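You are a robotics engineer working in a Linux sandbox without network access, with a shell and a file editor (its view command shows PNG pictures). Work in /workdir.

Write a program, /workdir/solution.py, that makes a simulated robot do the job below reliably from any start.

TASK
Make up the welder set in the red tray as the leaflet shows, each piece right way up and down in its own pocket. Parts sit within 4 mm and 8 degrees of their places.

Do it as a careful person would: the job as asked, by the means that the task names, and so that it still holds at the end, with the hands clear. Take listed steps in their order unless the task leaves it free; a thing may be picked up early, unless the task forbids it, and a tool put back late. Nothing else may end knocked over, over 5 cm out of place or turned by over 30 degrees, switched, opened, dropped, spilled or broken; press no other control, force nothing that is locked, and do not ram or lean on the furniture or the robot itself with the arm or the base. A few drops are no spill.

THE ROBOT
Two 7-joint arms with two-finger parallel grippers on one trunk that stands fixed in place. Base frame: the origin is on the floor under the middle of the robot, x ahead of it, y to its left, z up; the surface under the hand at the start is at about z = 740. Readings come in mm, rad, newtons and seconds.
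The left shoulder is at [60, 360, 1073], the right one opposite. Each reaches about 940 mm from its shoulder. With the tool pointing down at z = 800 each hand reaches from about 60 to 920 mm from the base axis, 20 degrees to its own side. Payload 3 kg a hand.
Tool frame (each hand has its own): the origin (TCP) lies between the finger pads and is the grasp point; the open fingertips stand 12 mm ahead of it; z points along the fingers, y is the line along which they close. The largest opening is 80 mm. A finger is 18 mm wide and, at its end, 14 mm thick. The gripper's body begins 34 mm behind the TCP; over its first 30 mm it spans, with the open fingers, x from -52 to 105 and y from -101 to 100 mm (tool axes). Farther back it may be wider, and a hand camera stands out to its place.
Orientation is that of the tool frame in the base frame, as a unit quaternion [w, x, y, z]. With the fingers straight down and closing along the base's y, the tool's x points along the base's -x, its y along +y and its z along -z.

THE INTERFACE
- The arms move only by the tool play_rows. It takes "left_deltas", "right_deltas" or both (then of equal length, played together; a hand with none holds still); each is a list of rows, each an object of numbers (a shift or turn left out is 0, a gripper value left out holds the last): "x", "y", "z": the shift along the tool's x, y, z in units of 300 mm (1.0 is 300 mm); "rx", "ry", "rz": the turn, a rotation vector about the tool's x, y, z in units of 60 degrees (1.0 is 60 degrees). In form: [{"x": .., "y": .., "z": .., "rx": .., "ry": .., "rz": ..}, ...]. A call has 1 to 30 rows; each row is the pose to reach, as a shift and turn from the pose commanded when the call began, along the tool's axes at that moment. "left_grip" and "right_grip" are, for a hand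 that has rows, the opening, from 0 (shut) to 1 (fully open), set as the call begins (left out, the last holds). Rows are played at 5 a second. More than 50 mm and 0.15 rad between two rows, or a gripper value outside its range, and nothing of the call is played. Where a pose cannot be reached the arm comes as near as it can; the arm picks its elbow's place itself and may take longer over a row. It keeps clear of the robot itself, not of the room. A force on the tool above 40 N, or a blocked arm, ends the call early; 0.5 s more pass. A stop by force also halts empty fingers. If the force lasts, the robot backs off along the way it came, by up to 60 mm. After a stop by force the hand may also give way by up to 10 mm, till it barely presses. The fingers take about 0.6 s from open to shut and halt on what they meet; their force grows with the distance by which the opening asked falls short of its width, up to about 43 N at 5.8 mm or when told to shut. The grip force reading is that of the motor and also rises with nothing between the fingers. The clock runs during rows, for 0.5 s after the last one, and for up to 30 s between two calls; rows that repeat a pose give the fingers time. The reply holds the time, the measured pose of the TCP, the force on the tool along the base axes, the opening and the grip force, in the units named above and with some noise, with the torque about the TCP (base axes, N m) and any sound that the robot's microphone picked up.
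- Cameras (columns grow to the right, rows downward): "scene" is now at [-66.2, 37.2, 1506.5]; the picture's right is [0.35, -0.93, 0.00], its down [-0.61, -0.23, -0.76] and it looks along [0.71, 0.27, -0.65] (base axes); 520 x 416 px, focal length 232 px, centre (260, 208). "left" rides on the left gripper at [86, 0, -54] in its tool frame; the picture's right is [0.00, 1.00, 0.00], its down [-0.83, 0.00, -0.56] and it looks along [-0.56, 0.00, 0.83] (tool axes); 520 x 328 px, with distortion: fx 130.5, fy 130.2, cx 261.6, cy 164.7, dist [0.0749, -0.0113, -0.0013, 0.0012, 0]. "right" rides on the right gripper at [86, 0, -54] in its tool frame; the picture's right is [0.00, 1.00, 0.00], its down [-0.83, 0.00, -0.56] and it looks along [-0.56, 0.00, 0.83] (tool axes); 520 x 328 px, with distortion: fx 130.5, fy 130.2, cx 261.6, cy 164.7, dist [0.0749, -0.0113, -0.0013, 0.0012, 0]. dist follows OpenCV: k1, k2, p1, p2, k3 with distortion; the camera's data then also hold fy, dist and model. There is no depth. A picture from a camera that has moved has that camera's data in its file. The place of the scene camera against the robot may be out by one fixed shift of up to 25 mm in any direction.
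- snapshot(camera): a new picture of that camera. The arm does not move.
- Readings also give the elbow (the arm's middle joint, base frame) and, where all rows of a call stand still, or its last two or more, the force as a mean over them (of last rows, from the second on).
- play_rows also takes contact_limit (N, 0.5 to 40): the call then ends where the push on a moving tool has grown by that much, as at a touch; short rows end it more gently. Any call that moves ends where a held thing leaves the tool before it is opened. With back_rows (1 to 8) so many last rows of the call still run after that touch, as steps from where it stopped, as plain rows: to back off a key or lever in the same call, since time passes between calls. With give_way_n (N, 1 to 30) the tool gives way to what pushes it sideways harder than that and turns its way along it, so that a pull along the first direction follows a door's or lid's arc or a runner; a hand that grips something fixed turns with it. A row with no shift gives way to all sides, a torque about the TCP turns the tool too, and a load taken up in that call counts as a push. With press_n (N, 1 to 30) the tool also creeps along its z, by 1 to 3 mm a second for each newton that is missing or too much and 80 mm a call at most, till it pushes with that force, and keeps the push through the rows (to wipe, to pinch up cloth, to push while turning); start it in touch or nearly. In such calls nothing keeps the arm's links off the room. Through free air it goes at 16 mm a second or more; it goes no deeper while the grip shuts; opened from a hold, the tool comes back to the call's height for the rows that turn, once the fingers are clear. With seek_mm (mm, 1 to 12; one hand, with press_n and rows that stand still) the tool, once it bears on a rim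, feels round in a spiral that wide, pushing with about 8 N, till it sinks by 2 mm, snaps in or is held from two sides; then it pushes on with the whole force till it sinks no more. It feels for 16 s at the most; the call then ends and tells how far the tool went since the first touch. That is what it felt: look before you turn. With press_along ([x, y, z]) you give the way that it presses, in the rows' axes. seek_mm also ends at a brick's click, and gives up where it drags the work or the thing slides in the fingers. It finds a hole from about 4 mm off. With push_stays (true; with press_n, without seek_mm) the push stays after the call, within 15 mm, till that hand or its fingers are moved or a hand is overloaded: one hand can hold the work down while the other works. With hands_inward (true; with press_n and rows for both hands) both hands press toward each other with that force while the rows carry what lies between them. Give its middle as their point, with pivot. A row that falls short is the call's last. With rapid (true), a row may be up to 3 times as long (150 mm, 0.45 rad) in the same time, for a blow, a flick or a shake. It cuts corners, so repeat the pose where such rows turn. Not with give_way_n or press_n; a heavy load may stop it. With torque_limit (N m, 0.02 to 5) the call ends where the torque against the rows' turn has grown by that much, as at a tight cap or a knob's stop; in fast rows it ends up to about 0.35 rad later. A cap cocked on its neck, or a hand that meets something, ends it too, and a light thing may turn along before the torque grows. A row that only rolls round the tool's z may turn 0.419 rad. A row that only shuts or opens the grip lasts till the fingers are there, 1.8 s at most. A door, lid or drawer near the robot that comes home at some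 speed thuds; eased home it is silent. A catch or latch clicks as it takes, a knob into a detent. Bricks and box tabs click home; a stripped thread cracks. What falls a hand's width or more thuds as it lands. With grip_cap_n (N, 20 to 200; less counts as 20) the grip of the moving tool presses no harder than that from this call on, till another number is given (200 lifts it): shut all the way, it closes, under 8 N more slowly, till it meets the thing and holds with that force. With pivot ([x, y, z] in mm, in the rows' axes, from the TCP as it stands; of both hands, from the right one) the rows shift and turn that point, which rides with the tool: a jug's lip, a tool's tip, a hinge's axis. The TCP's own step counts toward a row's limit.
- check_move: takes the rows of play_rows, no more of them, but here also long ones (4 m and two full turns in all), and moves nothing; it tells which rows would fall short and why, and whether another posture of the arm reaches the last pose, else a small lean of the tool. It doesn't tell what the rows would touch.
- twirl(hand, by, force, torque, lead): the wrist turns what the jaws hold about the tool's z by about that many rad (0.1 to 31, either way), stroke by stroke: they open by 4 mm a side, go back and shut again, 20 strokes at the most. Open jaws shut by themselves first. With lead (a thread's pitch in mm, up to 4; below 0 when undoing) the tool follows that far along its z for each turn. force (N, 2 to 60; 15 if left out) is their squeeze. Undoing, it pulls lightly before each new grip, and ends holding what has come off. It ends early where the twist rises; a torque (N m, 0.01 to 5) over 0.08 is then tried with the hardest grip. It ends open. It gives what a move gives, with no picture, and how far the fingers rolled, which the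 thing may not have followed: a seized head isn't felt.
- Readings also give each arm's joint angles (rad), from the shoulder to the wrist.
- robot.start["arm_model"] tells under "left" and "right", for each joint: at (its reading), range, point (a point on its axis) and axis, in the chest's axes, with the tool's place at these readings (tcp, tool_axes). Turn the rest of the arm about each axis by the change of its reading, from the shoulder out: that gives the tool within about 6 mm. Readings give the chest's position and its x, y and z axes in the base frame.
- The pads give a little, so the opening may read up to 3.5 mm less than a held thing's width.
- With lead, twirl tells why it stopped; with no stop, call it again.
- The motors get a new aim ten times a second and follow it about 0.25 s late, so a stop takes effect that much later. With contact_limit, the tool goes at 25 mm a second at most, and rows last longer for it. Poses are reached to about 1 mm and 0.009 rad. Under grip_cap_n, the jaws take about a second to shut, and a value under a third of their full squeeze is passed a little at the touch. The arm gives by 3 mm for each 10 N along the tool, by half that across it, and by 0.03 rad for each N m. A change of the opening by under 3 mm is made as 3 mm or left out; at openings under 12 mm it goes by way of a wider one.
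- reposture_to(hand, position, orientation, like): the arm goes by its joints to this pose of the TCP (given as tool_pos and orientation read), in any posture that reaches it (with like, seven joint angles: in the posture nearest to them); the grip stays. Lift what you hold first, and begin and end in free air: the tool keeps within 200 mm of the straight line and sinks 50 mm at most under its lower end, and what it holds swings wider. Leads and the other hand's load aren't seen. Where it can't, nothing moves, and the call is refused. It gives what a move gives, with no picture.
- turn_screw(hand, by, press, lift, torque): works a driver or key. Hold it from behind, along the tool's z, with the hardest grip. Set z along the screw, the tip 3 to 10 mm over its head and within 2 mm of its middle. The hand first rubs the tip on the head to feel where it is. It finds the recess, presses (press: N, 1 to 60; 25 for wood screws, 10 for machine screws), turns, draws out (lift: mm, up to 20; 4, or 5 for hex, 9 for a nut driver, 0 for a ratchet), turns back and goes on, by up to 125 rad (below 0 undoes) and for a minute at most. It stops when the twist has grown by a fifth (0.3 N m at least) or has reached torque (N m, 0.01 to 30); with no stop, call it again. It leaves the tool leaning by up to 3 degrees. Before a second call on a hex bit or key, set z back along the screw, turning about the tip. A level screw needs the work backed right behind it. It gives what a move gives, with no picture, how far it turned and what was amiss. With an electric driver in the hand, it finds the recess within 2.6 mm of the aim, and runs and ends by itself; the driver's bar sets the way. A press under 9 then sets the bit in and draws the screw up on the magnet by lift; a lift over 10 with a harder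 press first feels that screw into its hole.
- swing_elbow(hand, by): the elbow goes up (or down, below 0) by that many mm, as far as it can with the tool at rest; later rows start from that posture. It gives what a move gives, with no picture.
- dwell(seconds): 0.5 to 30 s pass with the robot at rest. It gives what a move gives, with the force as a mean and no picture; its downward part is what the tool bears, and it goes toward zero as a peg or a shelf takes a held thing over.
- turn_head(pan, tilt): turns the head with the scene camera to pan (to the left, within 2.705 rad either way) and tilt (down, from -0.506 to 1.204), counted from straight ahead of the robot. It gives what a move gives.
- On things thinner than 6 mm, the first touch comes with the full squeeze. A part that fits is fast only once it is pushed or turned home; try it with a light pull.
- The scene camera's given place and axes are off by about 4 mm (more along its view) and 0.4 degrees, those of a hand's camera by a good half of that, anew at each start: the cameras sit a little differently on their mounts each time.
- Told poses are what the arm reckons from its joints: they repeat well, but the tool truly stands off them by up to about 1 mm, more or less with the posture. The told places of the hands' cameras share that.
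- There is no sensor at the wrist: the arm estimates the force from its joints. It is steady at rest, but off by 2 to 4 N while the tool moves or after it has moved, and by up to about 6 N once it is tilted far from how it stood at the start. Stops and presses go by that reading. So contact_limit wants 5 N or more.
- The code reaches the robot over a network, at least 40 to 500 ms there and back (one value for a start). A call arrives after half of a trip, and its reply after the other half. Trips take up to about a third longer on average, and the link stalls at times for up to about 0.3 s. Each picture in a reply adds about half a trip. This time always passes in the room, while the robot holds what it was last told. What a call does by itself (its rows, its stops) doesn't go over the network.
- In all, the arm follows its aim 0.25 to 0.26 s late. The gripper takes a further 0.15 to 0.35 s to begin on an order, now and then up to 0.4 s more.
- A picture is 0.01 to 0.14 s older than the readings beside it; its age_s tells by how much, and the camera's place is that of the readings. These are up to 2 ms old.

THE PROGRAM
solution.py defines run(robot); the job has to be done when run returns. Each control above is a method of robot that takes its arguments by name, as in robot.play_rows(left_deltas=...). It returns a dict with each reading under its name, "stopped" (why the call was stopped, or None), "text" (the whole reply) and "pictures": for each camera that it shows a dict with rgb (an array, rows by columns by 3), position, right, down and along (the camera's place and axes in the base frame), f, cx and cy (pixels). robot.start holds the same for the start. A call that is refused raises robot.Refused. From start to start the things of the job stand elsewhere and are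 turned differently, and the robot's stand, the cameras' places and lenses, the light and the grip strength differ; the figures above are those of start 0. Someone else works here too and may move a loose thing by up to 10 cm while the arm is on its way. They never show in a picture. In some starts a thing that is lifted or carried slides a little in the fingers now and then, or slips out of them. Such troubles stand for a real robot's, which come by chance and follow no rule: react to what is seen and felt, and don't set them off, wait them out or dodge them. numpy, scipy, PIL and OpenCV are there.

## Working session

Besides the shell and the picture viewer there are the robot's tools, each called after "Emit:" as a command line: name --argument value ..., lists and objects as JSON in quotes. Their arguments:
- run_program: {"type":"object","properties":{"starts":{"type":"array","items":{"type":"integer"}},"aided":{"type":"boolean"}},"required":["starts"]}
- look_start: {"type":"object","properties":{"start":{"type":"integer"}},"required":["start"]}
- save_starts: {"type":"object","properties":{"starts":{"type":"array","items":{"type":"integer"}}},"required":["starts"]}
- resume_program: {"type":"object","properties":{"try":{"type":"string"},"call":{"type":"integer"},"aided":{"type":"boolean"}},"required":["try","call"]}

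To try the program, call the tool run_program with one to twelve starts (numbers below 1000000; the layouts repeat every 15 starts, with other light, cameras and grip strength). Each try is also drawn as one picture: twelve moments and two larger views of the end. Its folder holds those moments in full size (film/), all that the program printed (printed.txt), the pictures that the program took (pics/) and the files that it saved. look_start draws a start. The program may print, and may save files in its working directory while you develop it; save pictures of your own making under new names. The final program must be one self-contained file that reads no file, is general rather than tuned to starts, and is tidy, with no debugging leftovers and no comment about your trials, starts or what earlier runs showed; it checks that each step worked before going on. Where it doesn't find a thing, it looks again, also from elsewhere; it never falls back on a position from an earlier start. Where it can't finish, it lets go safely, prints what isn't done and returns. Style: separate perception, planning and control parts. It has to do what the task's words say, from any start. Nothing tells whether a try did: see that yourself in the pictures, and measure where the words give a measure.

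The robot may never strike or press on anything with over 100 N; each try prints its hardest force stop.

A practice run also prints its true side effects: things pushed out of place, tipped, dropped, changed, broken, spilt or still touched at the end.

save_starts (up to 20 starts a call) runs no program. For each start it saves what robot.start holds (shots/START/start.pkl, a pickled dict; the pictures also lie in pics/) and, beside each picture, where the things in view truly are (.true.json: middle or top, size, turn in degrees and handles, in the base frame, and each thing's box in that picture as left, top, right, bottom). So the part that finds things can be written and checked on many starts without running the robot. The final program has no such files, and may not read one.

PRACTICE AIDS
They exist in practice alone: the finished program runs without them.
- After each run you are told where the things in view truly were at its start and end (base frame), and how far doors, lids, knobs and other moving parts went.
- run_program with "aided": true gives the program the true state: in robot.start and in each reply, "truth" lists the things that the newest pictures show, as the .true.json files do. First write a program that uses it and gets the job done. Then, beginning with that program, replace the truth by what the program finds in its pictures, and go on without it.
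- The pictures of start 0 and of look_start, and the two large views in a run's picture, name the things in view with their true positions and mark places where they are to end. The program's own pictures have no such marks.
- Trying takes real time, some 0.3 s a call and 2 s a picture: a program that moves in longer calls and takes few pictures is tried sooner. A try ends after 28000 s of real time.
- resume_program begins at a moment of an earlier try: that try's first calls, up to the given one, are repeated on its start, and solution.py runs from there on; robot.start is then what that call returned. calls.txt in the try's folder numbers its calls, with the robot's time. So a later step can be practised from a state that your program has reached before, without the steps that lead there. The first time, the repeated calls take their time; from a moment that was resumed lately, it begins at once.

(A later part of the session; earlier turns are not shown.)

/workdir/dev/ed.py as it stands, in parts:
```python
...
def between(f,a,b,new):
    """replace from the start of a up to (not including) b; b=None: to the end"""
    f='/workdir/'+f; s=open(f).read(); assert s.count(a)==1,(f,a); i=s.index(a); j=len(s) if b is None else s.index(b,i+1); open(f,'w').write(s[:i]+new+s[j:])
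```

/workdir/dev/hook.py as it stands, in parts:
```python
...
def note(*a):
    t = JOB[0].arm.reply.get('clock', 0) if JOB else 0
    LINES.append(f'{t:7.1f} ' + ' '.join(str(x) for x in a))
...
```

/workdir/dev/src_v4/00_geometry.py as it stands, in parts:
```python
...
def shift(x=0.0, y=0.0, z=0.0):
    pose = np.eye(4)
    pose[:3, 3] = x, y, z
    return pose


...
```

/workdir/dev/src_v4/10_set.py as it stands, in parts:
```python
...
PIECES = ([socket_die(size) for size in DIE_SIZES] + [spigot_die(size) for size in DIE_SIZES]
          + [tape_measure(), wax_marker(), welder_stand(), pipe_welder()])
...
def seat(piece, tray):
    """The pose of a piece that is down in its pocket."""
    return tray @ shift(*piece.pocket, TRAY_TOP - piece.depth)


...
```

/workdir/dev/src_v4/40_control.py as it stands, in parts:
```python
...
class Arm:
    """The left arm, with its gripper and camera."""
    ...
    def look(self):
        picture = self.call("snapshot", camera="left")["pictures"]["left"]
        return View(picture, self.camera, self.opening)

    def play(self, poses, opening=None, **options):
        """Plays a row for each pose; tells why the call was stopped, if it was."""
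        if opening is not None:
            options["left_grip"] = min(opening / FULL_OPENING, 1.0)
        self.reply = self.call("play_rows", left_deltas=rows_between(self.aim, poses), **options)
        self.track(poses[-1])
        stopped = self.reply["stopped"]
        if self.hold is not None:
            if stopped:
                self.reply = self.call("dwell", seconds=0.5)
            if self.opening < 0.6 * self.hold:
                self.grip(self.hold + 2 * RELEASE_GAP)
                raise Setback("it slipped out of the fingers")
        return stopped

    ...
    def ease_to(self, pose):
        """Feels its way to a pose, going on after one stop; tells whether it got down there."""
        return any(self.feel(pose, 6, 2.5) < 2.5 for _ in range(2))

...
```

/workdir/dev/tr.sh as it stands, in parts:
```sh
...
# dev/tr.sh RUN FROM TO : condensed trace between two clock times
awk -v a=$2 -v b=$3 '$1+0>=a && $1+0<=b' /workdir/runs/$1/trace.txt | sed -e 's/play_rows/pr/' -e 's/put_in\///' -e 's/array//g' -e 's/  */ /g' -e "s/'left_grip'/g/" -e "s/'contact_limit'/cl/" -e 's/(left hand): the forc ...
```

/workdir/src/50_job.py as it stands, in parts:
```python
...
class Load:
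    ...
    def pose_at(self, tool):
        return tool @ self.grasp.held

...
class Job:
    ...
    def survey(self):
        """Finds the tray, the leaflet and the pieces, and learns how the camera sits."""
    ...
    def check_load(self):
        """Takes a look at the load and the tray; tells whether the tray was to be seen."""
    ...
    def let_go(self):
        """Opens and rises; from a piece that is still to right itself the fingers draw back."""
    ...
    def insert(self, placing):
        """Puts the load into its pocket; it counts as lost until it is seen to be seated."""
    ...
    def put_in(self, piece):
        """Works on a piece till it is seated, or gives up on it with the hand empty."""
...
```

```bash
cd /workdir; grep -n -i -B6 -A12 "pinch" dev/src_v*/50_job.py | head -120; for d in runs/019_start*; do echo $d; awk '/===== wax/{f=1} /===== welder/{f=0} f' $d/trace.txt | awk '/INSERT/{f=1} f' | sed -e 's/play_rows/pr/' -e 's/put_in\///' -e 's/array//g' -e 's/  */ /g' -e "s/'left_grip'/g/" -e "s/'contact_limit'/cl/" -e 's/(left hand): the force on the tool changed by as much as was asked/TOUCH/' -e 's/ M \[[^]]*\]//' -e 's/ J \[[^]]*\]//' | awk '/release/{f=1} f' | grep -v fit | head -9 | cut -c1-150; done
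```

```text
dev/src_v2/50_job.py-178-            if placing := plan_placing(load.piece, load.held, goals, obstacles, heading):
dev/src_v2/50_job.py-179-                return self.set_down(placing)
dev/src_v2/50_job.py-180-        self.arm.feel(shift(z=world.table - self.arm.aim[2, 3]) @ self.arm.aim, 6)
dev/src_v2/50_job.py-181-        self.let_go()
dev/src_v2/50_job.py-182-
dev/src_v2/50_job.py-183-    def let_go(self, square_up=False):
dev/src_v2/50_job.py:184:        """Opens and rises; a second pinch squares a piece that may have rolled as it dropped."""
dev/src_v2/50_job.py-185-        arm, piece = self.arm, self.load.piece
dev/src_v2/50_job.py-186-        pose, wide = arm.pose @ self.load.held, arm.opening + 1 + 2 * RELEASE_GAP
dev/src_v2/50_job.py-187-        self.load = None
dev/src_v2/50_job.py-188-        self.world.lose(piece, pose[:3, 3])
dev/src_v2/50_job.py-189-        for opening in (wide, piece.width - 2, wide) if square_up else (wide,):
dev/src_v2/50_job.py-190-            arm.grip(opening)
dev/src_v2/50_job.py-191-        arm.rise(apply(pose, piece.corners)[:, 2].max() + 20 + FINGERTIP - arm.aim[2, 3])
dev/src_v2/50_job.py-192-
dev/src_v2/50_job.py-193-    def set_down(self, placing):
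dev/src_v2/50_job.py-194-        """Stands the load on the table."""
dev/src_v2/50_job.py-195-        arm, world, piece = self.arm, self.world, self.load.piece
dev/src_v2/50_job.py-196-        tool = placing.goal @ inverse(self.load.held)
--
dev/src_v2b/50_job.py-178-            if placing := plan_placing(load.piece, load.held, goals, obstacles, heading):
dev/src_v2b/50_job.py-179-                return self.set_down(placing)
dev/src_v2b/50_job.py-180-        self.arm.feel(shift(z=world.table - self.arm.aim[2, 3]) @ self.arm.aim, 6)
dev/src_v2b/50_job.py-181-        self.let_go()
dev/src_v2b/50_job.py-182-
dev/src_v2b/50_job.py-183-    def let_go(self, square_up=False):
dev/src_v2b/50_job.py:184:        """Opens and rises; a second pinch squares a piece that may have rolled as it dropped."""
dev/src_v2b/50_job.py-185-        arm, piece = self.arm, self.load.piece
dev/src_v2b/50_job.py-186-        pose, wide = arm.pose @ self.load.held, arm.opening + 1 + 2 * RELEASE_GAP
dev/src_v2b/50_job.py-187-        self.load = None
dev/src_v2b/50_job.py-188-        self.world.lose(piece, pose[:3, 3])
dev/src_v2b/50_job.py-189-        for opening in (wide, piece.width - 2, wide) if square_up else (wide,):
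dev/src_v2b/50_job.py-190-            arm.grip(opening)
dev/src_v2b/50_job.py-191-        arm.rise(apply(pose, piece.corners)[:, 2].max() + 20 + FINGERTIP - arm.aim[2, 3])
dev/src_v2b/50_job.py-192-
dev/src_v2b/50_job.py-193-    def set_down(self, placing):
dev/src_v2b/50_job.py-194-        """Stands the load on the table."""
dev/src_v2b/50_job.py-195-        arm, world, piece = self.arm, self.world, self.load.piece
dev/src_v2b/50_job.py-196-        tool = placing.goal @ inverse(self.load.held)
--
dev/src_v3/50_job.py-210-
dev/src_v3/50_job.py-211-    def put_down_here(self):
dev/src_v3/50_job.py-212-        self.arm.feel(shift(z=self.world.table - self.arm.aim[2, 3]) @ self.arm.aim, 6)
dev/src_v3/50_job.py-213-        self.let_go()
dev/src_v3/50_job.py-214-
dev/src_v3/50_job.py-215-    def let_go(self, square_up=False):
dev/src_v3/50_job.py:216:        """Opens and rises; a second pinch squares a piece that may have rolled as it dropped."""
dev/src_v3/50_job.py-217-        arm, piece = self.arm, self.load.piece
dev/src_v3/50_job.py-218-        pose, wide = self.load.pose_at(arm.pose), arm.opening + 1 + 2 * RELEASE_GAP
dev/src_v3/50_job.py-219-        self.load = None
dev/src_v3/50_job.py-220-        self.world.lose(piece, pose[:3, 3])
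dev/src_v3/50_job.py-221-        for opening in (wide, piece.width - 2, wide) if square_up else (wide,):
dev/src_v3/50_job.py-222-            arm.grip(opening)
dev/src_v3/50_job.py-223-        if tilt_of(pose) > 20 * DEG:
dev/src_v3/50_job.py-224-            arm.move(arm.aim @ shift(z=-20))
dev/src_v3/50_job.py-225-        arm.rise(max(apply(pose, piece.corners)[:, 2].max() + 20 + FINGERTIP - arm.aim[2, 3], 5))
dev/src_v3/50_job.py-226-
dev/src_v3/50_job.py-227-    def set_down(self, placing):
dev/src_v3/50_job.py-228-        """Stands the load on the table."""
runs/019_start21
 425.9 look 62 insert/release/check_load ([366.0, 482.0, 768.0], -19.0, 0, 'in tool', ([-0. , 0.1, 10.2]))
 425.9 pr 1 {g: 0.3175} [365.7 482. 778.1] [-109. 0. 0.4] F [0.6, -0.4, 1.3] o 25.3 elb [ 188. 432. 1365.] 
 427.9 pr 1 {g: 0.175} [365.2 482.3 778. ] [-109.2 0. 0.4] F [0.2, -0.1, 0.0] o 16.1 elb [ 188. 432. 1365.] 
 429.5 pr 1 {g: 0.3175} [365.2 482.3 778. ] [-109.2 0. 0.4] F [0.3, -0.3, -0.1] o 26.0 elb [ 188. 432. 1365.] 
 430.7 pr 3 {} [365.2 482.4 807.1] [-109.2 0. 0.4] F [0.7, -0.4, -0.1] o 26.0 elb [ 152. 410. 1382.] 
 432.1 pr 2 {} [366. 482.4 823. ] [-109.3 0. 0.4] F [-0.9, 1.9, 0.7] o 26.0 elb [ 136. 391. 1389.] 
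 433.7 pr 8 {g: 1.0} [365.5 482.6 850.2] [-143.2 0.1 0.3] F [2.0, 1.5, 1.4] o 79.8 elb [ 105. 364. 1396.] 
 436.0 look 63 insert/release/look_around ([366.0, 483.0, 766.0], -19.0, 14, 'in tool', ([ 0.2, -0.2, 84.2]))
 436.0 pr 25 {g: 1.0} [365.2 482.2 850.1] [-28.4 -0.1 0.2] F [1.5, 1.6, 1.2] o 79.8 elb [ 111. 349. 1395.] 
runs/019_start29
 369.8 look 59 insert/release/check_load ([515.0, 240.0, 768.0], 89.0, 0, 'in tool', ([ 0.2, -0.3, 9.8]))
 369.8 pr 1 {g: 0.3175} [515.2 240.6 777.6] [-0.5 -0.3 -0.1] F [-1.6, 2.3, 0.9] o 25.5 elb [ 246. 284. 1331.] 
 371.5 pr 1 {g: 0.175} [515.2 240.6 777.5] [-0.5 -0.3 -0. ] F [-1.8, 2.4, 0.8] o 15.4 elb [ 246. 284. 1331.] 
 372.8 pr 1 {g: 0.3175} [515.2 240.5 777.5] [-0.5 -0.3 -0. ] F [-1.7, 2.4, 0.9] o 25.5 elb [ 246. 284. 1331.] 
 374.1 pr 3 {} [515.1 239.7 806.9] [-0.5 -0.3 -0.1] F [-0.5, -0.1, -0.6] o 25.5 elb [ 224. 292. 1347.] 
 375.4 pr 2 {} [515.3 240.5 822.6] [-0.5 -0.3 -0. ] F [-1.2, 1.5, -0.7] o 25.5 elb [ 212. 297. 1355.] 
 376.8 pr 12 {g: 1.0} [513.2 240.4 849.8] [50.3 -0.1 0. ] F [-1.6, 1.5, -0.1] o 79.8 elb [ 189. 298. 1367.] 
 379.9 look 60 insert/release/look_around ([515.0, 240.0, 765.0], 89.0, 0, 'in tool', ([-0.9, -1.5, 84.8]))
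 379.9 pr 25 {g: 1.0} [512.9 240.4 849.9] [-64.4 0.1 0.3] F [-0.6, 0.3, -0.2] o 79.8 elb [ 194. 318. 1368.] 
runs/019_start38
 416.6 look 67 insert/release/check_load ([602.0, 272.0, 769.0], -87.0, 0, 'in tool', ([-0. , 0.1, 8.9]))
 416.6 pr 1 {g: 0.32} [602. 271.8 778. ] [ 3.2 -0.1 0.1] F [0.1, -0.1, 1.0] o 25.6 elb [ 296. 385. 1297.] 
 418.4 pr 1 {g: 0.175} [602. 271.8 778. ] [ 3.2 -0.1 0.1] F [0.5, -0.1, 1.2] o 15.5 elb [ 296. 385. 1297.] 
 420.0 pr 1 {g: 0.32} [602. 271.8 778. ] [ 3.2 -0.1 0.1] F [0.4, 0.1, 1.2] o 25.5 elb [ 296. 385. 1297.] 
 421.3 pr 3 {} [601.6 271.8 807.8] [ 3.2 -0.1 0. ] F [-0.7, 0.7, 1.0] o 25.5 elb [ 279. 385. 1314.] 
 422.6 pr 2 {} [601.8 271.9 822.9] [ 3.2 -0.1 0.1] F [0.7, 0.6, 0.4] o 25.5 elb [ 270. 384. 1322.] 
 424.2 pr 12 {g: 1.0} [600.4 271.7 850.1] [55.8 0. 0. ] F [0.9, 0.4, 1.4] o 79.6 elb [ 250. 358. 1339.] 
 427.3 look 68 insert/release/look_around ([602.0, 272.0, 765.0], -87.0, 0, 'in tool', ([-1.1, -1.2, 85.1]))
 427.3 pr 25 {g: 1.0} [600.6 271.9 850.6] [-59.2 -0.1 0.1] F [0.4, 0.7, 0.0] o 79.6 elb [ 256. 410. 1329.] 
runs/019_start47
 436.3 look 70 insert/release/check_load ([326.0, 526.0, 769.0], 13.0, 0, 'in tool', ([15.2, 0.1, 9.3]))
 436.3 pr 1 {g: 0.32} [329.2 511.2 778.2] [-77.4 -0.1 -0.1] F [-1.3, 0.8, -1.7] o 25.5 elb [ 176. 435. 1369.] 
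 438.0 pr 1 {g: 0.175} [329.2 511.2 778.2] [-77.4 -0.1 -0.1] F [-1.4, 0.8, -1.7] o 15.6 elb [ 176. 435. 1369.] 
 439.5 pr 1 {g: 0.32} [329.3 511.2 778.2] [-77.4 0.1 -0.1] F [-1.4, 0.8, -1.7] o 25.5 elb [ 176. 435. 1369.] 
 440.8 pr 3 {} [328.8 511.4 807.8] [-77.4 0.1 -0.1] F [-0.9, 0.0, -1.8] o 25.5 elb [ 139. 408. 1386.] 
 442.1 pr 2 {} [329.1 511.3 826.5] [-77.4 -0.1 -0.2] F [-1.6, 0.7, -2.1] o 25.5 elb [ 118. 386. 1393.] 
 443.6 pr 13 {g: 1.0} [335.3 516.5 850.1] [-135.3 0.1 -0. ] F [-2.1, 1.1, -1.6] o 80.0 elb [ 92. 371. 1398.] 
 446.8 look 71 insert/release/look_around ([326.0, 526.0, 765.0], 13.0, 0, 'in tool', ([ 0.1, -13.5, 85.1]))
 446.8 pr 25 {g: 1.0} [334.7 517.1 849.9] [-20.1 0. -0.2] F [-0.8, -1.4, -0.2] o 80.0 elb [ 101. 354. 1397.] 
```

```bash
cd /workdir; for s in 78 81; do echo "== $s"; awk '/===== welder/{f=1} f' runs/032_start$s/trace.txt | sed -e 's/play_rows/pr/' -e 's/put_in\///' -e 's/array//g' -e 's/  */ /g' -e "s/'left_grip'/g/" -e "s/'contact_limit'/cl/" -e 's/(left hand): the force on the tool changed by as much as was asked.*/TOUCH/' -e 's/ M \[[^]]*\]//' -e 's/ J \[[^]]*\]//' | awk '/INSERT/{f=1} f' | grep -v "fit is_s" | grep -v dwell | cut -c1-190 | head -62; done
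```

```text
== 78
 160.0 INSERT drop 8.5 cost 2.8
 160.0 pr 4 {} [571. 756.5 825.9] [72.5 0. 0. ] F [0.5, -1.6, -3.6] o 39.5 
 162.3 pr 4 {} [511.3 756.6 826.2] [72.5 -0.2 -0. ] F [1.4, -1.8, -2.6] o 39.5 
 163.8 pr 23 {} [567.9 263.7 825.8] [ 5.8 0.1 -0.1] F [-0.8, -0.5, -2.2] o 39.5 
 169.2 look 20 insert/check_load ([566.0, 265.0, 817.0], -84.0, 0, 'in tool', ([1.8, 1.5, 8.8]))
 169.2 fit follow_tray [] 0.90 416 [-0. -0.1 0. ] [ 0. -0. -0.]
 169.2 pr 6 {cl: 8} [567.4 263.8 801.1] [ 5.8 0.1 -0.1] F [0.2, -1.8, -0.1] o 39.5 
 171.6 look 21 insert/check_load ([566.0, 265.0, 792.0], -84.0, 0, 'in tool', ([1.3, 1.3, 9.1]))
 171.6 fit follow_tray [] 0.86 362 [ 0. -0.2 -0. ] [ 0. -0. -0.]
 171.6 pr 3 {} [567.2 263.8 799.7] [ 5.9 -0.2 5.6] F [0.9, -1.1, -1.6] o 39.5 
 173.4 pr 4 {cl: 6} [568.1 263.7 795.6] [ 5.9 -0.4 5.1] F [0.7, -1.2, -2.0] o 39.5 stopped in row 4 TOUCH
 176.4 pr 2 {cl: 6} [567.8 263.4 794.5] [ 5.9 -0.2 5.3] F [0.9, -1.0, -0.8] o 39.5 stopped in row 2 TOUCH
 179.0 pr 2 {} [567.6 263.5 801.6] [5.9 0.2 5.4] F [0.1, -1.5, -3.9] o 39.5 
 180.1 look 22 insert/check_load ([565.0, 264.0, 793.0], -84.0, 3, 'in tool', ([1.7, 0.7, 8.8]))
 180.1 SLIDE [-0. -0. 0.5 0. -2. 0. ]
 180.1 PRINT welder stand: it has slid in the fingers.
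 180.1 INSERT drop 8.3 cost 2.8
 180.1 pr 2 {} [567.8 263. 816.3] [5.9 0.2 5.5] F [0.7, -1.1, -2.2] o 39.5 
 181.8 pr 2 {} [568.3 263.4 817. ] [5.9 0.2 2.4] F [-0.5, -0.5, -2.2] o 39.5 
 183.0 look 23 insert/check_load ([566.0, 264.0, 808.0], -84.0, 0, 'in tool', ([1.8, 0.8, 9.1]))
 183.0 fit follow_tray [] 0.88 410 [-0.2 0.2 -0. ] [ 0. -0. 0.]
 183.0 pr 3 {cl: 8} [568.1 263.6 801.9] [5.9 0.2 2.4] F [-0.8, -0.9, -0.1] o 39.5 
 184.9 look 24 insert/check_load ([566.0, 264.0, 793.0], -84.0, 0, 'in tool', ([1.7, 0.6, 9. ]))
 184.9 fit follow_tray [] 0.86 371 [ 0.1 -0.3 -0. ] [ 0. -0. -0.1]
 184.9 pr 3 {} [565.7 264.7 800.9] [ 6. 0.2 -3. ] F [-0.3, -2.2, -1.6] o 39.5 
 186.8 pr 4 {cl: 6} [567.1 264.7 795.1] [ 6. 0.2 -3.2] F [0.7, -0.7, 2.9] o 39.9 
 188.3 pr 2 {cl: 6} [565.6 264. 792.9] [ 5.6 -0.4 -3.8] F [3.6, -1.0, 3.7] o 39.9 
 189.4 pr 2 {cl: 6} [564.4 264.3 792.2] [ 5.5 -0.2 -3.7] F [0.4, -1.0, 0.7] o 39.5 stopped in row 2 TOUCH
 192.1 pr 3 {cl: 6} [564.3 264.5 791.7] [ 5.4 -0.2 -2.3] F [-1.3, -0.5, 1.9] o 39.5 stopped in row 3 TOUCH
 194.6 pr 3 {cl: 6} [565.7 264.4 791.6] [ 5.4 -0.3 -1.5] F [-0.5, -1.7, -0.5] o 39.5 stopped in row 3 TOUCH
 197.0 pr 2 {} [565.2 264.4 800.2] [ 5.4 -0.3 -1.4] F [-0.2, -0.1, -3.2] o 39.5 
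 198.1 look 25 insert/check_load ([564.0, 265.0, 792.0], -85.0, 1, 'in tool', ([1.3, 0.8, 8.2]))
 198.1 fit follow_tray [] 0.81 370 [-1.5 -0.4 -0. ] [ 0. -0. -0.5]
 198.1 pr 2 {} [566.6 263.4 800.8] [ 5.4 -0.2 -3.6] F [-1.4, -0.7, -2.9] o 39.5 
 199.7 pr 4 {cl: 6} [566.6 262.7 793.2] [ 5.4 -0.2 -3.4] F [-0.2, -0.8, 1.7] o 39.5 stopped in row 4 TOUCH
 202.8 pr 2 {cl: 6} [563. 262.8 793.3] [ 5.4 -0.2 -3.7] F [3.5, 0.2, -1.4] o 39.5 
 203.9 pr 3 {cl: 6} [564. 262.9 791.7] [ 5.2 -0.5 -0.1] F [0.4, -0.5, 0.4] o 39.5 stopped in row 3 TOUCH
 206.5 pr 2 {cl: 6} [564.3 262.9 791.3] [5.3 0.1 1.1] F [1.3, -1.3, 0.4] o 39.5 stopped in row 2 TOUCH
 209.0 pr 2 {} [563. 262.5 800.4] [5.3 0.1 1.1] F [0.2, -1.0, -3.9] o 39.5 
 210.1 look 26 insert/check_load ([561.0, 263.0, 792.0], -85.0, 1, 'in tool', ([1.8, 0.7, 8.4]))
 210.1 fit follow_tray [] 0.86 357 [-0.2 -0.3 -0. ] [ 0. -0. -0.1]
 210.1 pr 3 {} [563.3 265.9 800.4] [ 5.3 0.1 -3.6] F [0.6, -2.7, -2.6] o 39.5 
 212.0 pr 4 {cl: 6} [563.2 265.2 792.1] [ 5.3 0.1 -3.6] F [-0.5, -1.6, -1.0] o 39.5 
 213.5 pr 2 {cl: 6} [560.8 265.7 792.6] [ 5.2 0.1 -3.6] F [0.9, -1.6, -0.9] o 39.5 stopped in row 2 TOUCH
 216.1 pr 3 {cl: 6} [563.1 265.4 787.3] [5.2 0.1 1.7] F [0.4, -1.3, -0.5] o 39.5 
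 217.4 look 27 insert/release/check_load ([561.0, 266.0, 779.0], -85.0, 1, 'in tool', ([1.8, 0.8, 8.4]))
 217.4 fit follow_tray [] 0.90 291 [-0.5 -0. 0. ] [ 0. 0. -0.1]
 217.4 pr 1 {g: 0.61875} [563.1 265.2 787.5] [ 5.2 -0.1 1.8] F [-1.4, -1.8, 0.1] o 49.8 stopped in row 1 (left hand): the force on the tool passed its limit at 40 N (the readings are from af
 219.2 pr 3 {} [563.2 266.1 827.8] [ 5.2 -0.1 2. ] F [-1.0, -1.2, -2.0] o 46.7 
 220.5 pr 12 {g: 1.0} [564.2 265.8 850.5] [54.3 -0.1 0.1] F [0.0, -0.3, -1.0] o 79.8 
 224.0 look 28 insert/release/look_around ([561.0, 266.0, 769.0], -85.0, 0, 'in tool', ([ 1.6, 2.9, 81.5]))
 224.0 pr 25 {g: 1.0} [563.9 266.4 850.2] [-60.4 0.1 -0.2] F [0.6, -0.8, 0.1] o 79.8 
 230.5 look 29 insert/release/look_around ([561.0, 266.0, 769.0], -85.0, 0, 'in tool', ([ 1.4, -2.9, 81.2]))
 230.5 pr 25 {g: 1.0} [563.6 266.7 850.3] [-175.4 -0.1 0.2] F [1.0, -1.5, -0.4] o 79.8 
 237.0 look 30 insert/release/look_around ([561.0, 266.0, 769.0], -85.0, 0, 'in tool', ([-3. , 0.6, 81.3]))
 237.0 fit follow_tray [] 0.86 1314 [0.3 0.3 0. ] [-0. -0. 0.]
 237.0 SEATED welder stand 3
 237.0 pr 6 {} [563.8 265.9 969.8] [-175.3 -0.1 0.2] F [0.5, -0.6, -1.8] o 79.8 
 239.9 PRINT Not done: 20 mm socket die, 25 mm socket die, 32 mm socket die, 40 mm socket die, 20 mm spigot die, 25 mm spigot die, 32 mm spigot die, 40 mm spigot die, tape measure, pipe weld
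== 81
 178.8 INSERT drop 9.0 cost 2.8
 178.8 pr 4 {} [449.9 869.3 816.7] [104.4 -0. -0.2] F [0.9, -0.4, -2.9] o 39.5 
 180.8 pr 19 {} [402.5 471.5 816.6] [71. -0.1 -0.3] F [1.2, -0.5, -3.0] o 39.5 
 185.2 look 24 insert/check_load ([403.0, 471.0, 807.0], 161.0, 0, 'in tool', ([ 0.4, -0.6, 9.6]))
 185.2 fit follow_tray [] 0.90 395 [ 0.1 0.2 -0. ] [-0. 0. 0.]
 185.2 pr 4 {cl: 8} [402.7 471.5 800.2] [71. -0.1 -0.3] F [0.2, -0.8, -2.0] o 39.5 
 186.8 look 25 insert/check_load ([403.0, 471.0, 791.0], 161.0, 0, 'in tool', ([ 0.4, -0.4, 9.2]))
 186.8 fit follow_tray [] 0.81 371 [ 0.1 0. -0. ] [-0. 0. 0.]
 186.8 pr 3 {} [403. 471.7 798.9] [70.8 0. 5.3] F [1.9, -0.4, -2.5] o 39.5 
 188.2 pr 4 {cl: 6} [402.7 471.8 796.8] [71. 0. 5.3] F [2.0, -0.8, -2.1] o 39.7 stopped in row 4 TOUCH
 190.7 pr 3 {cl: 6} [402.8 471.8 795.9] [70.8 0. 5.3] F [1.9, -0.6, -2.8] o 39.7 stopped in row 2 TOUCH
 192.8 pr 2 {} [402.9 471.7 800. ] [71. 0. 5.3] F [1.5, -0.2, -2.8] o 39.5 
 193.8 look 26 insert/check_load ([402.0, 471.0, 791.0], 161.0, 5, 'in tool', ([0.1, 0.6, 9. ]))
 193.8 fit follow_tray [] 0.85 380 [-0.2 -0.2 0. ] [-0. 0. -0.1]
 193.8 pr 2 {} [402.8 471.7 800.1] [70.8 0. 5.3] F [1.5, -0.2, -3.2] o 39.5 
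 195.1 pr 4 {cl: 6} [402.4 471.8 796. ] [70.8 0. 5.3] F [1.0, 0.5, -3.2] o 39.7 stopped in row 4 TOUCH
 197.6 pr 2 {cl: 6} [402.7 470.9 795.5] [70.6 -0. 5.1] F [0.9, 0.4, -2.9] o 39.7 stopped in row 2 TOUCH
 199.7 pr 2 {} [402.8 471. 800.6] [70.6 -0.1 5. ] F [0.7, 0.8, -3.0] o 39.7 
 200.7 look 27 insert/check_load ([402.0, 470.0, 791.0], 161.0, 3, 'in tool', ([0.4, 0.4, 9.7]))
 200.7 fit follow_tray [] 0.88 376 [ 0.3 -0.2 -0. ] [-0. 0. 0.]
 200.7 pr 2 {} [400.7 470. 799.5] [70.6 0.3 5.4] F [0.8, 0.6, -2.9] o 39.7 
 202.1 pr 4 {cl: 6} [401.4 471.3 795.1] [70.6 0.3 5.4] F [0.1, -0.1, -2.3] o 39.7 stopped in row 4 TOUCH
 204.6 pr 2 {cl: 6} [401.4 470.8 795. ] [70.7 0.2 5.3] F [0.8, 0.0, -2.3] o 39.7 stopped in row 2 TOUCH
 206.6 pr 2 {} [401.3 470.9 800.6] [70.8 0.3 5.3] F [-0.2, -0.3, -2.3] o 39.7 
 207.6 look 28 insert/check_load ([401.0, 470.0, 791.0], 161.0, 3, 'in tool', ([ 0.1, -0.1, 9.6]))
 207.6 fit follow_tray [] 0.89 372 [-0.2 0.3 -0. ] [-0. 0. 0.]
 207.6 pr 2 {} [403.6 471.6 799.5] [70.7 -0.1 4.8] F [-0.5, -0.1, -2.6] o 39.7 
 208.9 pr 4 {cl: 6} [403.8 472.1 794.2] [70.7 -0.1 4.8] F [0.0, -0.4, -3.3] o 39.7 stopped in row 4 TOUCH
 211.4 pr 2 {cl: 6} [403.8 472.1 794.1] [70.7 -0.4 5.2] F [0.4, -0.1, -3.5] o 39.7 stopped in row 2 TOUCH
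 213.5 pr 2 {} [403.7 472.1 801.5] [70.7 -0.6 5.2] F [0.2, -0.8, -4.0] o 39.7 
 214.5 look 29 insert/check_load ([403.0, 471.0, 792.0], 161.0, 2, 'in tool', ([0.4, 0.4, 9.6]))
 214.5 fit follow_tray [] 0.85 388 [ 0.1 0. -0. ] [-0. 0. 0.]
 214.5 pr 2 {} [400.4 472.2 800.4] [71.3 -0.1 5.6] F [0.5, -0.3, -3.8] o 39.7 
 215.8 pr 4 {cl: 6} [400.2 472.4 794.6] [71.3 -0.1 5.6] F [0.3, 0.1, -2.9] o 39.7 stopped in row 4 TOUCH
 218.4 pr 2 {cl: 6} [400.1 472. 794.1] [71. 0.1 5.6] F [-0.2, 0.0, -2.9] o 39.7 stopped in row 2 TOUCH
 220.5 pr 2 {} [400.8 472.4 802.1] [71. 0.1 5.6] F [1.0, -0.5, -3.6] o 39.7 
 221.5 look 30 insert/check_load ([400.0, 471.0, 792.0], 161.0, 2, 'in tool', ([ 0.6, 0.3, 10.2]))
 221.5 SLIDE [-0.1 -0. 1. 0. -4. 0. ]
 221.5 PRINT welder stand: it has slid in the fingers.
 221.5 SETDOWN [390. 810. 739.7] tilt 0 drop -14.4
 221.5 pr 2 {} [400.8 472. 819.5] [71. 0.1 5.6] F [0.8, -0.1, -2.7] o 39.7 
 223.2 pr 17 {} [394.5 811.8 820.2] [104.8 -0.2 3.5] F [-0.2, 0.0, -3.2] o 39.5 
 227.2 pr 2 {} [392.9 812.3 819.6] [104.8 0.2 4.1] F [0.3, 0.3, -3.3] o 39.5 
 228.2 look 31 set_down/check_load ([393.0, 811.0, 810.0], -165.0, 0, 'in tool', ([0.6, 0.2, 9.7]))
 228.2 fit follow_tray [] 0.00 0 [0. 0. 0.] [0. 0. 0.]
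 228.2 pr 15 {cl: 7} [393.1 812.5 768.9] [104.8 0.2 3.9] F [0.7, -0.5, -1.9] o 39.7 stopped in row 15 TOUCH
 233.2 pr 1 {g: 0.61875} [392.8 812. 768.9] [104.8 0.2 3.9] F [0.7, -0.6, -1.3] o 49.4 
 234.2 pr 3 {} [392.8 811. 810.2] [104.8 0.2 3.9] F [1.3, -0.2, -2.2] o 49.4 
 235.4 look 32 set_down ([393.0, 810.0, 759.0], -165.0, 0, 'in tool', ([-2.5, -0.1, 51.2]))
 235.4 fit refit ['welder stand'] 0.83 133 [1.7 0.5 0. ] [-0. 0. 0.1]
 235.4 PLAN welder stand 0.0 True [391.7 810.5 768.2 -74.9 -0. -0. ] open 62
 235.4 pr 2 {} [392.6 811.6 824.6] [104.8 0.2 3.9] F [1.9, -0.7, -1.7] o 49.4 
 237.3 pr 20 {g: 0.775} [392.4 811.2 824.7] [15.3 0.1 1.7] F [0.9, 0.4, -1.7] o 61.4 
 241.9 pr 20 {g: 0.775} [391.1 809.9 824.1] [-74.6 -0.1 0.2] F [1.1, -0.7, -1.2] o 61.4 
 246.4 pr 2 {g: 0.775} [391.3 809.7 809.4] [-74.6 -0.1 0.2] F [-0.1, -1.3, -0.4] o 61.4 
 247.4 look 33 take/check_piece ([393.0, 810.0, 759.0], -165.0, 0, 'in tool', ([-0.3, 1.8, 50.4]))
 247.4 fit refit ['welder stand'] 0.71 134 [ 0.6 -0. 0. ] [ 0. -0. 0.1]
 247.4 pr 2 {} [392.2 810.3 809.4] [-74.6 -0.1 0.2] F [0.3, -0.8, -0.5] o 61.4 
 248.6 pr 9 {cl: 8} [392.4 810. 768.4] [-74.5 -0.1 0.2] F [0.3, -1.0, -1.6] o 61.4 
 250.9 pr 1 {g: 0.0} [392.4 810. 768.3] [-74.6 -0.1 0.2] F [-0.5, -1.9, -0.1] o 39.7 
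 252.6 look 34 take ([392.0, 810.0, 759.0], -165.0, 0, 'in tool', ([ 0.1, -0.4, 9.3]))
 252.6 fit refit ['welder stand'] 0.81 140 [-0.2 -0.3 0. ] [-0. -0. 0.1]
```

```bash
cd /workdir; grep -B7 -A3 "passed its limit" runs/032_start81/trace.txt | sed -e 's/play_rows/pr/' -e 's/put_in\///' -e 's/array//g' -e 's/  */ /g' -e "s/'left_grip'/g/" -e "s/'contact_limit'/cl/" -e 's/(left hand): the force on the tool changed by as much as was asked.*/TOUCH/' -e 's/ M \[[^]]*\]//' -e 's/ J \[[^]]*\]//' | cut -c1-220; echo; for d in runs/030_start* runs/031_start*; do echo -n "$(basename $d): "; awk '/===== welder/{f=1} /===== pipe/{f=0} f' $d/trace.txt | awk '/look .*insert\/release\/check_load/{g=1; l=$0} g&&/left_grip/{print l; print; exit}' | sed -e 's/.*check_load//' -e 's/.*left_grip[^}]*}//' -e 's/ M \[.*//' -e 's/array//' | tr '\n' ' ' | sed 's/  */ /g'; echo; done
```

```text
 97.5 fit follow_tray [] 0.77 388 [ 0.3 -0.4 -0. ] [-0. 0. -0.1]
 97.5 pr 3 {} [365.9 480.7 790.2] [-109.4 -0.1 -5.4] F [1.5, -0.4, -0.9] o 15.4 
 99.0 pr 4 {cl: 6} [365. 480.8 782.1] [-109.4 -0.1 -5.4] F [0.7, 0.0, -0.7] o 15.4 
 100.4 pr 2 {cl: 6} [366.6 484.6 781.9] [-109.4 -0.1 -5.4] F [1.2, -1.3, -1.1] o 15.4 
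 101.4 pr 2 {cl: 6} [366.3 483.5 778.2] [-109.3 0. -0.2] F [0.8, -0.4, 0.1] o 15.4 
 102.3 look 14 insert/release/check_load ([366.0, 483.0, 768.0], -19.0, 0, 'in tool', ([-0.5, -0.1, 10.2]))
 102.3 fit follow_tray [] 0.71 290 [-0.3 0.4 -0. ] [-0. -0. -0.1]
 102.3 pr 2 {cl: 6} [365.9 483.5 776.4] [-109.2 -0.1 -0.2] F [0.9, -1.3, 0.0] o 15.4 stopped in row 2 (left hand): the force on the tool passed its limit at 40 N (the readings are from after the stop); the commanded pose
 103.6 dwell 0 {'seconds': 0.5} [366. 483.5 776.4] [-109.2 -0.1 -0.2] F [0.5, -1.1, -0.3] o 15.4 
 104.7 pr 1 {g: 0.3175} [366. 483.5 776.4] [-109.2 -0.1 -0.1] F [0.5, -1.1, 0.1] o 25.4 
 105.9 pr 3 {} [366.3 483.9 807.2] [-109.2 -0.1 -0.2] F [1.1, -0.7, -1.6] o 25.4 

030_start75:  ([551.0, 257.0, 778.0], -89.0, 0, 'in tool', ([-0.3, -0.1, 9.3])) [550.9 257.4 787. ] [ 1. -0.1 0.3] F [0.8, -0.9, 0.4] 
030_start76:  ([570.0, 270.0, 778.0], -88.0, 0, 'in tool', ([-0.4, -1.1, 9.1])) [569.6 271.1 787.1] [ 2.2 -0.2 0. ] F [0.3, 0.5, 0.2] 
030_start77:  ([362.0, 533.0, 779.0], -167.0, 0, 'in tool', ([-0.5, 0.5, 8. ])) [361.5 533.3 787. ] [-76.9 0.2 0.1] F [0.0, -1.2, -0.9] 
030_start78:  ([566.0, 266.0, 779.0], -84.0, 0, 'in tool', ([1. , 1.1, 8.1])) [567.1 264.9 787.1] [ 6.2 0.1 -0.1] F [0.8, -0.4, -0.3] 
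030_start79:  ([524.0, 258.0, 778.0], -100.0, 0, 'in tool', ([-0.2, -0.1, 9.3])) [523.9 258.1 787.3] [-9.9 0. -0.1] F [0.6, 0.8, 2.1] 
030_start80:  ([571.0, 242.0, 779.0], -84.0, 0, 'in tool', ([0.4, 0.4, 9.3])) [571.4 241.6 788.4] [ 6.4 -0. -0.1] F [0.4, -0.8, -0.8] 
030_start81:  ([397.0, 468.0, 780.0], 161.0, 2, 'in tool', ([-0.9, -0. , 7.5])) [397.3 468.9 787.1] [-108.6 0.1 0.1] F [-0.7, -1.0, -1.8] 
030_start82:  ([420.0, 450.0, 779.0], 10.0, 1, 'in tool', ([ 0.3, -0.1, 9.3])) [419.3 448.2 787.2] [-79.9 0.3 0.4] F [-0.7, 0.0, 0.0] 
030_start83:  ([599.0, 308.0, 778.0], 93.0, 0, 'in tool', ([ 0.2, -0.3, 9.7])) [599.1 308.3 787.6] [ 3.8 -0. -0.1] F [-0.6, -1.2, 1.2] 
030_start84:  ([535.0, 303.0, 778.0], 88.0, 1, 'in tool', ([-1. , 0.2, 9. ])) [533.9 302.9 787.5] [-1.5 -0.3 -0.2] F [-1.1, 0.9, -1.7] 
030_start85:  ([560.0, 240.0, 778.0], -93.0, 0, 'in tool', ([0.2, 0.2, 9.6])) [560.1 239.8 787.2] [-2.7 -0.2 0.3] F [0.5, 1.0, -0.9] 
030_start86:  ([559.0, 238.0, 778.0], 87.0, 0, 'in tool', ([0.9, 0.1, 9.4])) [559.8 237.8 787.4] [-3.4 -0.2 0.1] F [-1.8, -0.4, 1.6] 
031_start15:  ([547.0, 257.0, 779.0], 91.0, 1, 'in tool', ([-0.3, 0. , 7.7])) [547.3 256.6 786.7] [-179.5 0.5 0.1] F [-0.3, 0.9, 0.6] 
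031_start18:  ([567.0, 267.0, 776.0], -84.0, 0, 'in tool', ([-0.8, 0.7, 13.7])) [566.6 266.1 789.5] [5.8 0. 0.8] F [0.4, 0.8, 0.1] 
031_start28:  ([503.0, 264.0, 778.0], 95.0, 0, 'in tool', ([0.8, 0.6, 9.1])) [504. 263.5 787.3] [ 4.9 -0.1 0. ] F [-0.4, 1.0, -0.1] 
031_start87:  ([555.0, 257.0, 778.0], -93.0, 0, 'in tool', ([-0.3, -0.8, 9.8])) [555.7 257.2 788.6] [-2.7 0.6 -0.1] F [0.0, -0.1, -2.5] 
031_start89:  ([514.0, 278.0, 778.0], -90.0, 0, 'in tool', ([-0.3, 0.4, 9.6])) [513.7 277.7 787.3] [-0.3 0.5 -0.1] F [1.7, -1.2, -0.1] 
031_start91:  ([570.0, 270.0, 774.0], 92.0, 0, 'in tool', ([ 0.2, 1.2, 13.2])) [570.6 269. 787.1] [1.9 0. 0.1] F [1.3, -0.1, 0.8] 
```

```bash
cd /workdir; python3 - <<'E'
import sys; sys.path.insert(0,'dev')
from ed import *
between('src/50_job.py','    def release(self):','        self.let_go()\n        views =','''    def settle(self, pose):
        """Takes the load on down till it or the fingertips touch; it may have caught on the rim."""
        arm = self.arm
        arm.ease_to(shift(z=-4) @ arm.aim)
        if self.load.pose_at(arm.pose)[2, 3] > pose[2, 3] + 1.7:
            arm.seek()

    def release(self):
        """Lets the load go in its pocket, and looks whether it is right down.

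        The marker is settled first, as it would roll if it fell.
        """
        world, piece = self.world, self.load.piece
        pose = seat(piece, world.tray)
        if piece.is_slender:
            self.check_load()
        if piece.kind == "marker":
            self.settle(pose)
''')
E
cat > dev/bias.py <<'E'


# ---- development only: the marker alone, its place in the fingers misjudged by about 2 mm
def do(s):
    s.survey()
    s.put_in(PIECES[-3])
Job.do = do
_held = held_pose
SIGN = [1]
def held_pose(view, piece, pose, covers):
    r = _held(view, piece, pose, covers)
    return None if r is None else shift(y=2.0 * SIGN[0]) @ r
_whole = run
def run(robot):
    SIGN[0] = -1 if int(robot.start['left_tool_pos'][0] * 10) % 2 else 1
    _whole(robot)
    raise SystemError('development build')
_seek = Arm.seek
def seek(a):
    _seek(a); note('SOUGHT', a.reply['text'][:420].replace('\n', ' ')); a.look()
Arm.seek = seek
E
awk 'length>100' src/*.py; dev/build.sh dev/hook.py dev/bias.py
```

```text
2185 solution.py
```

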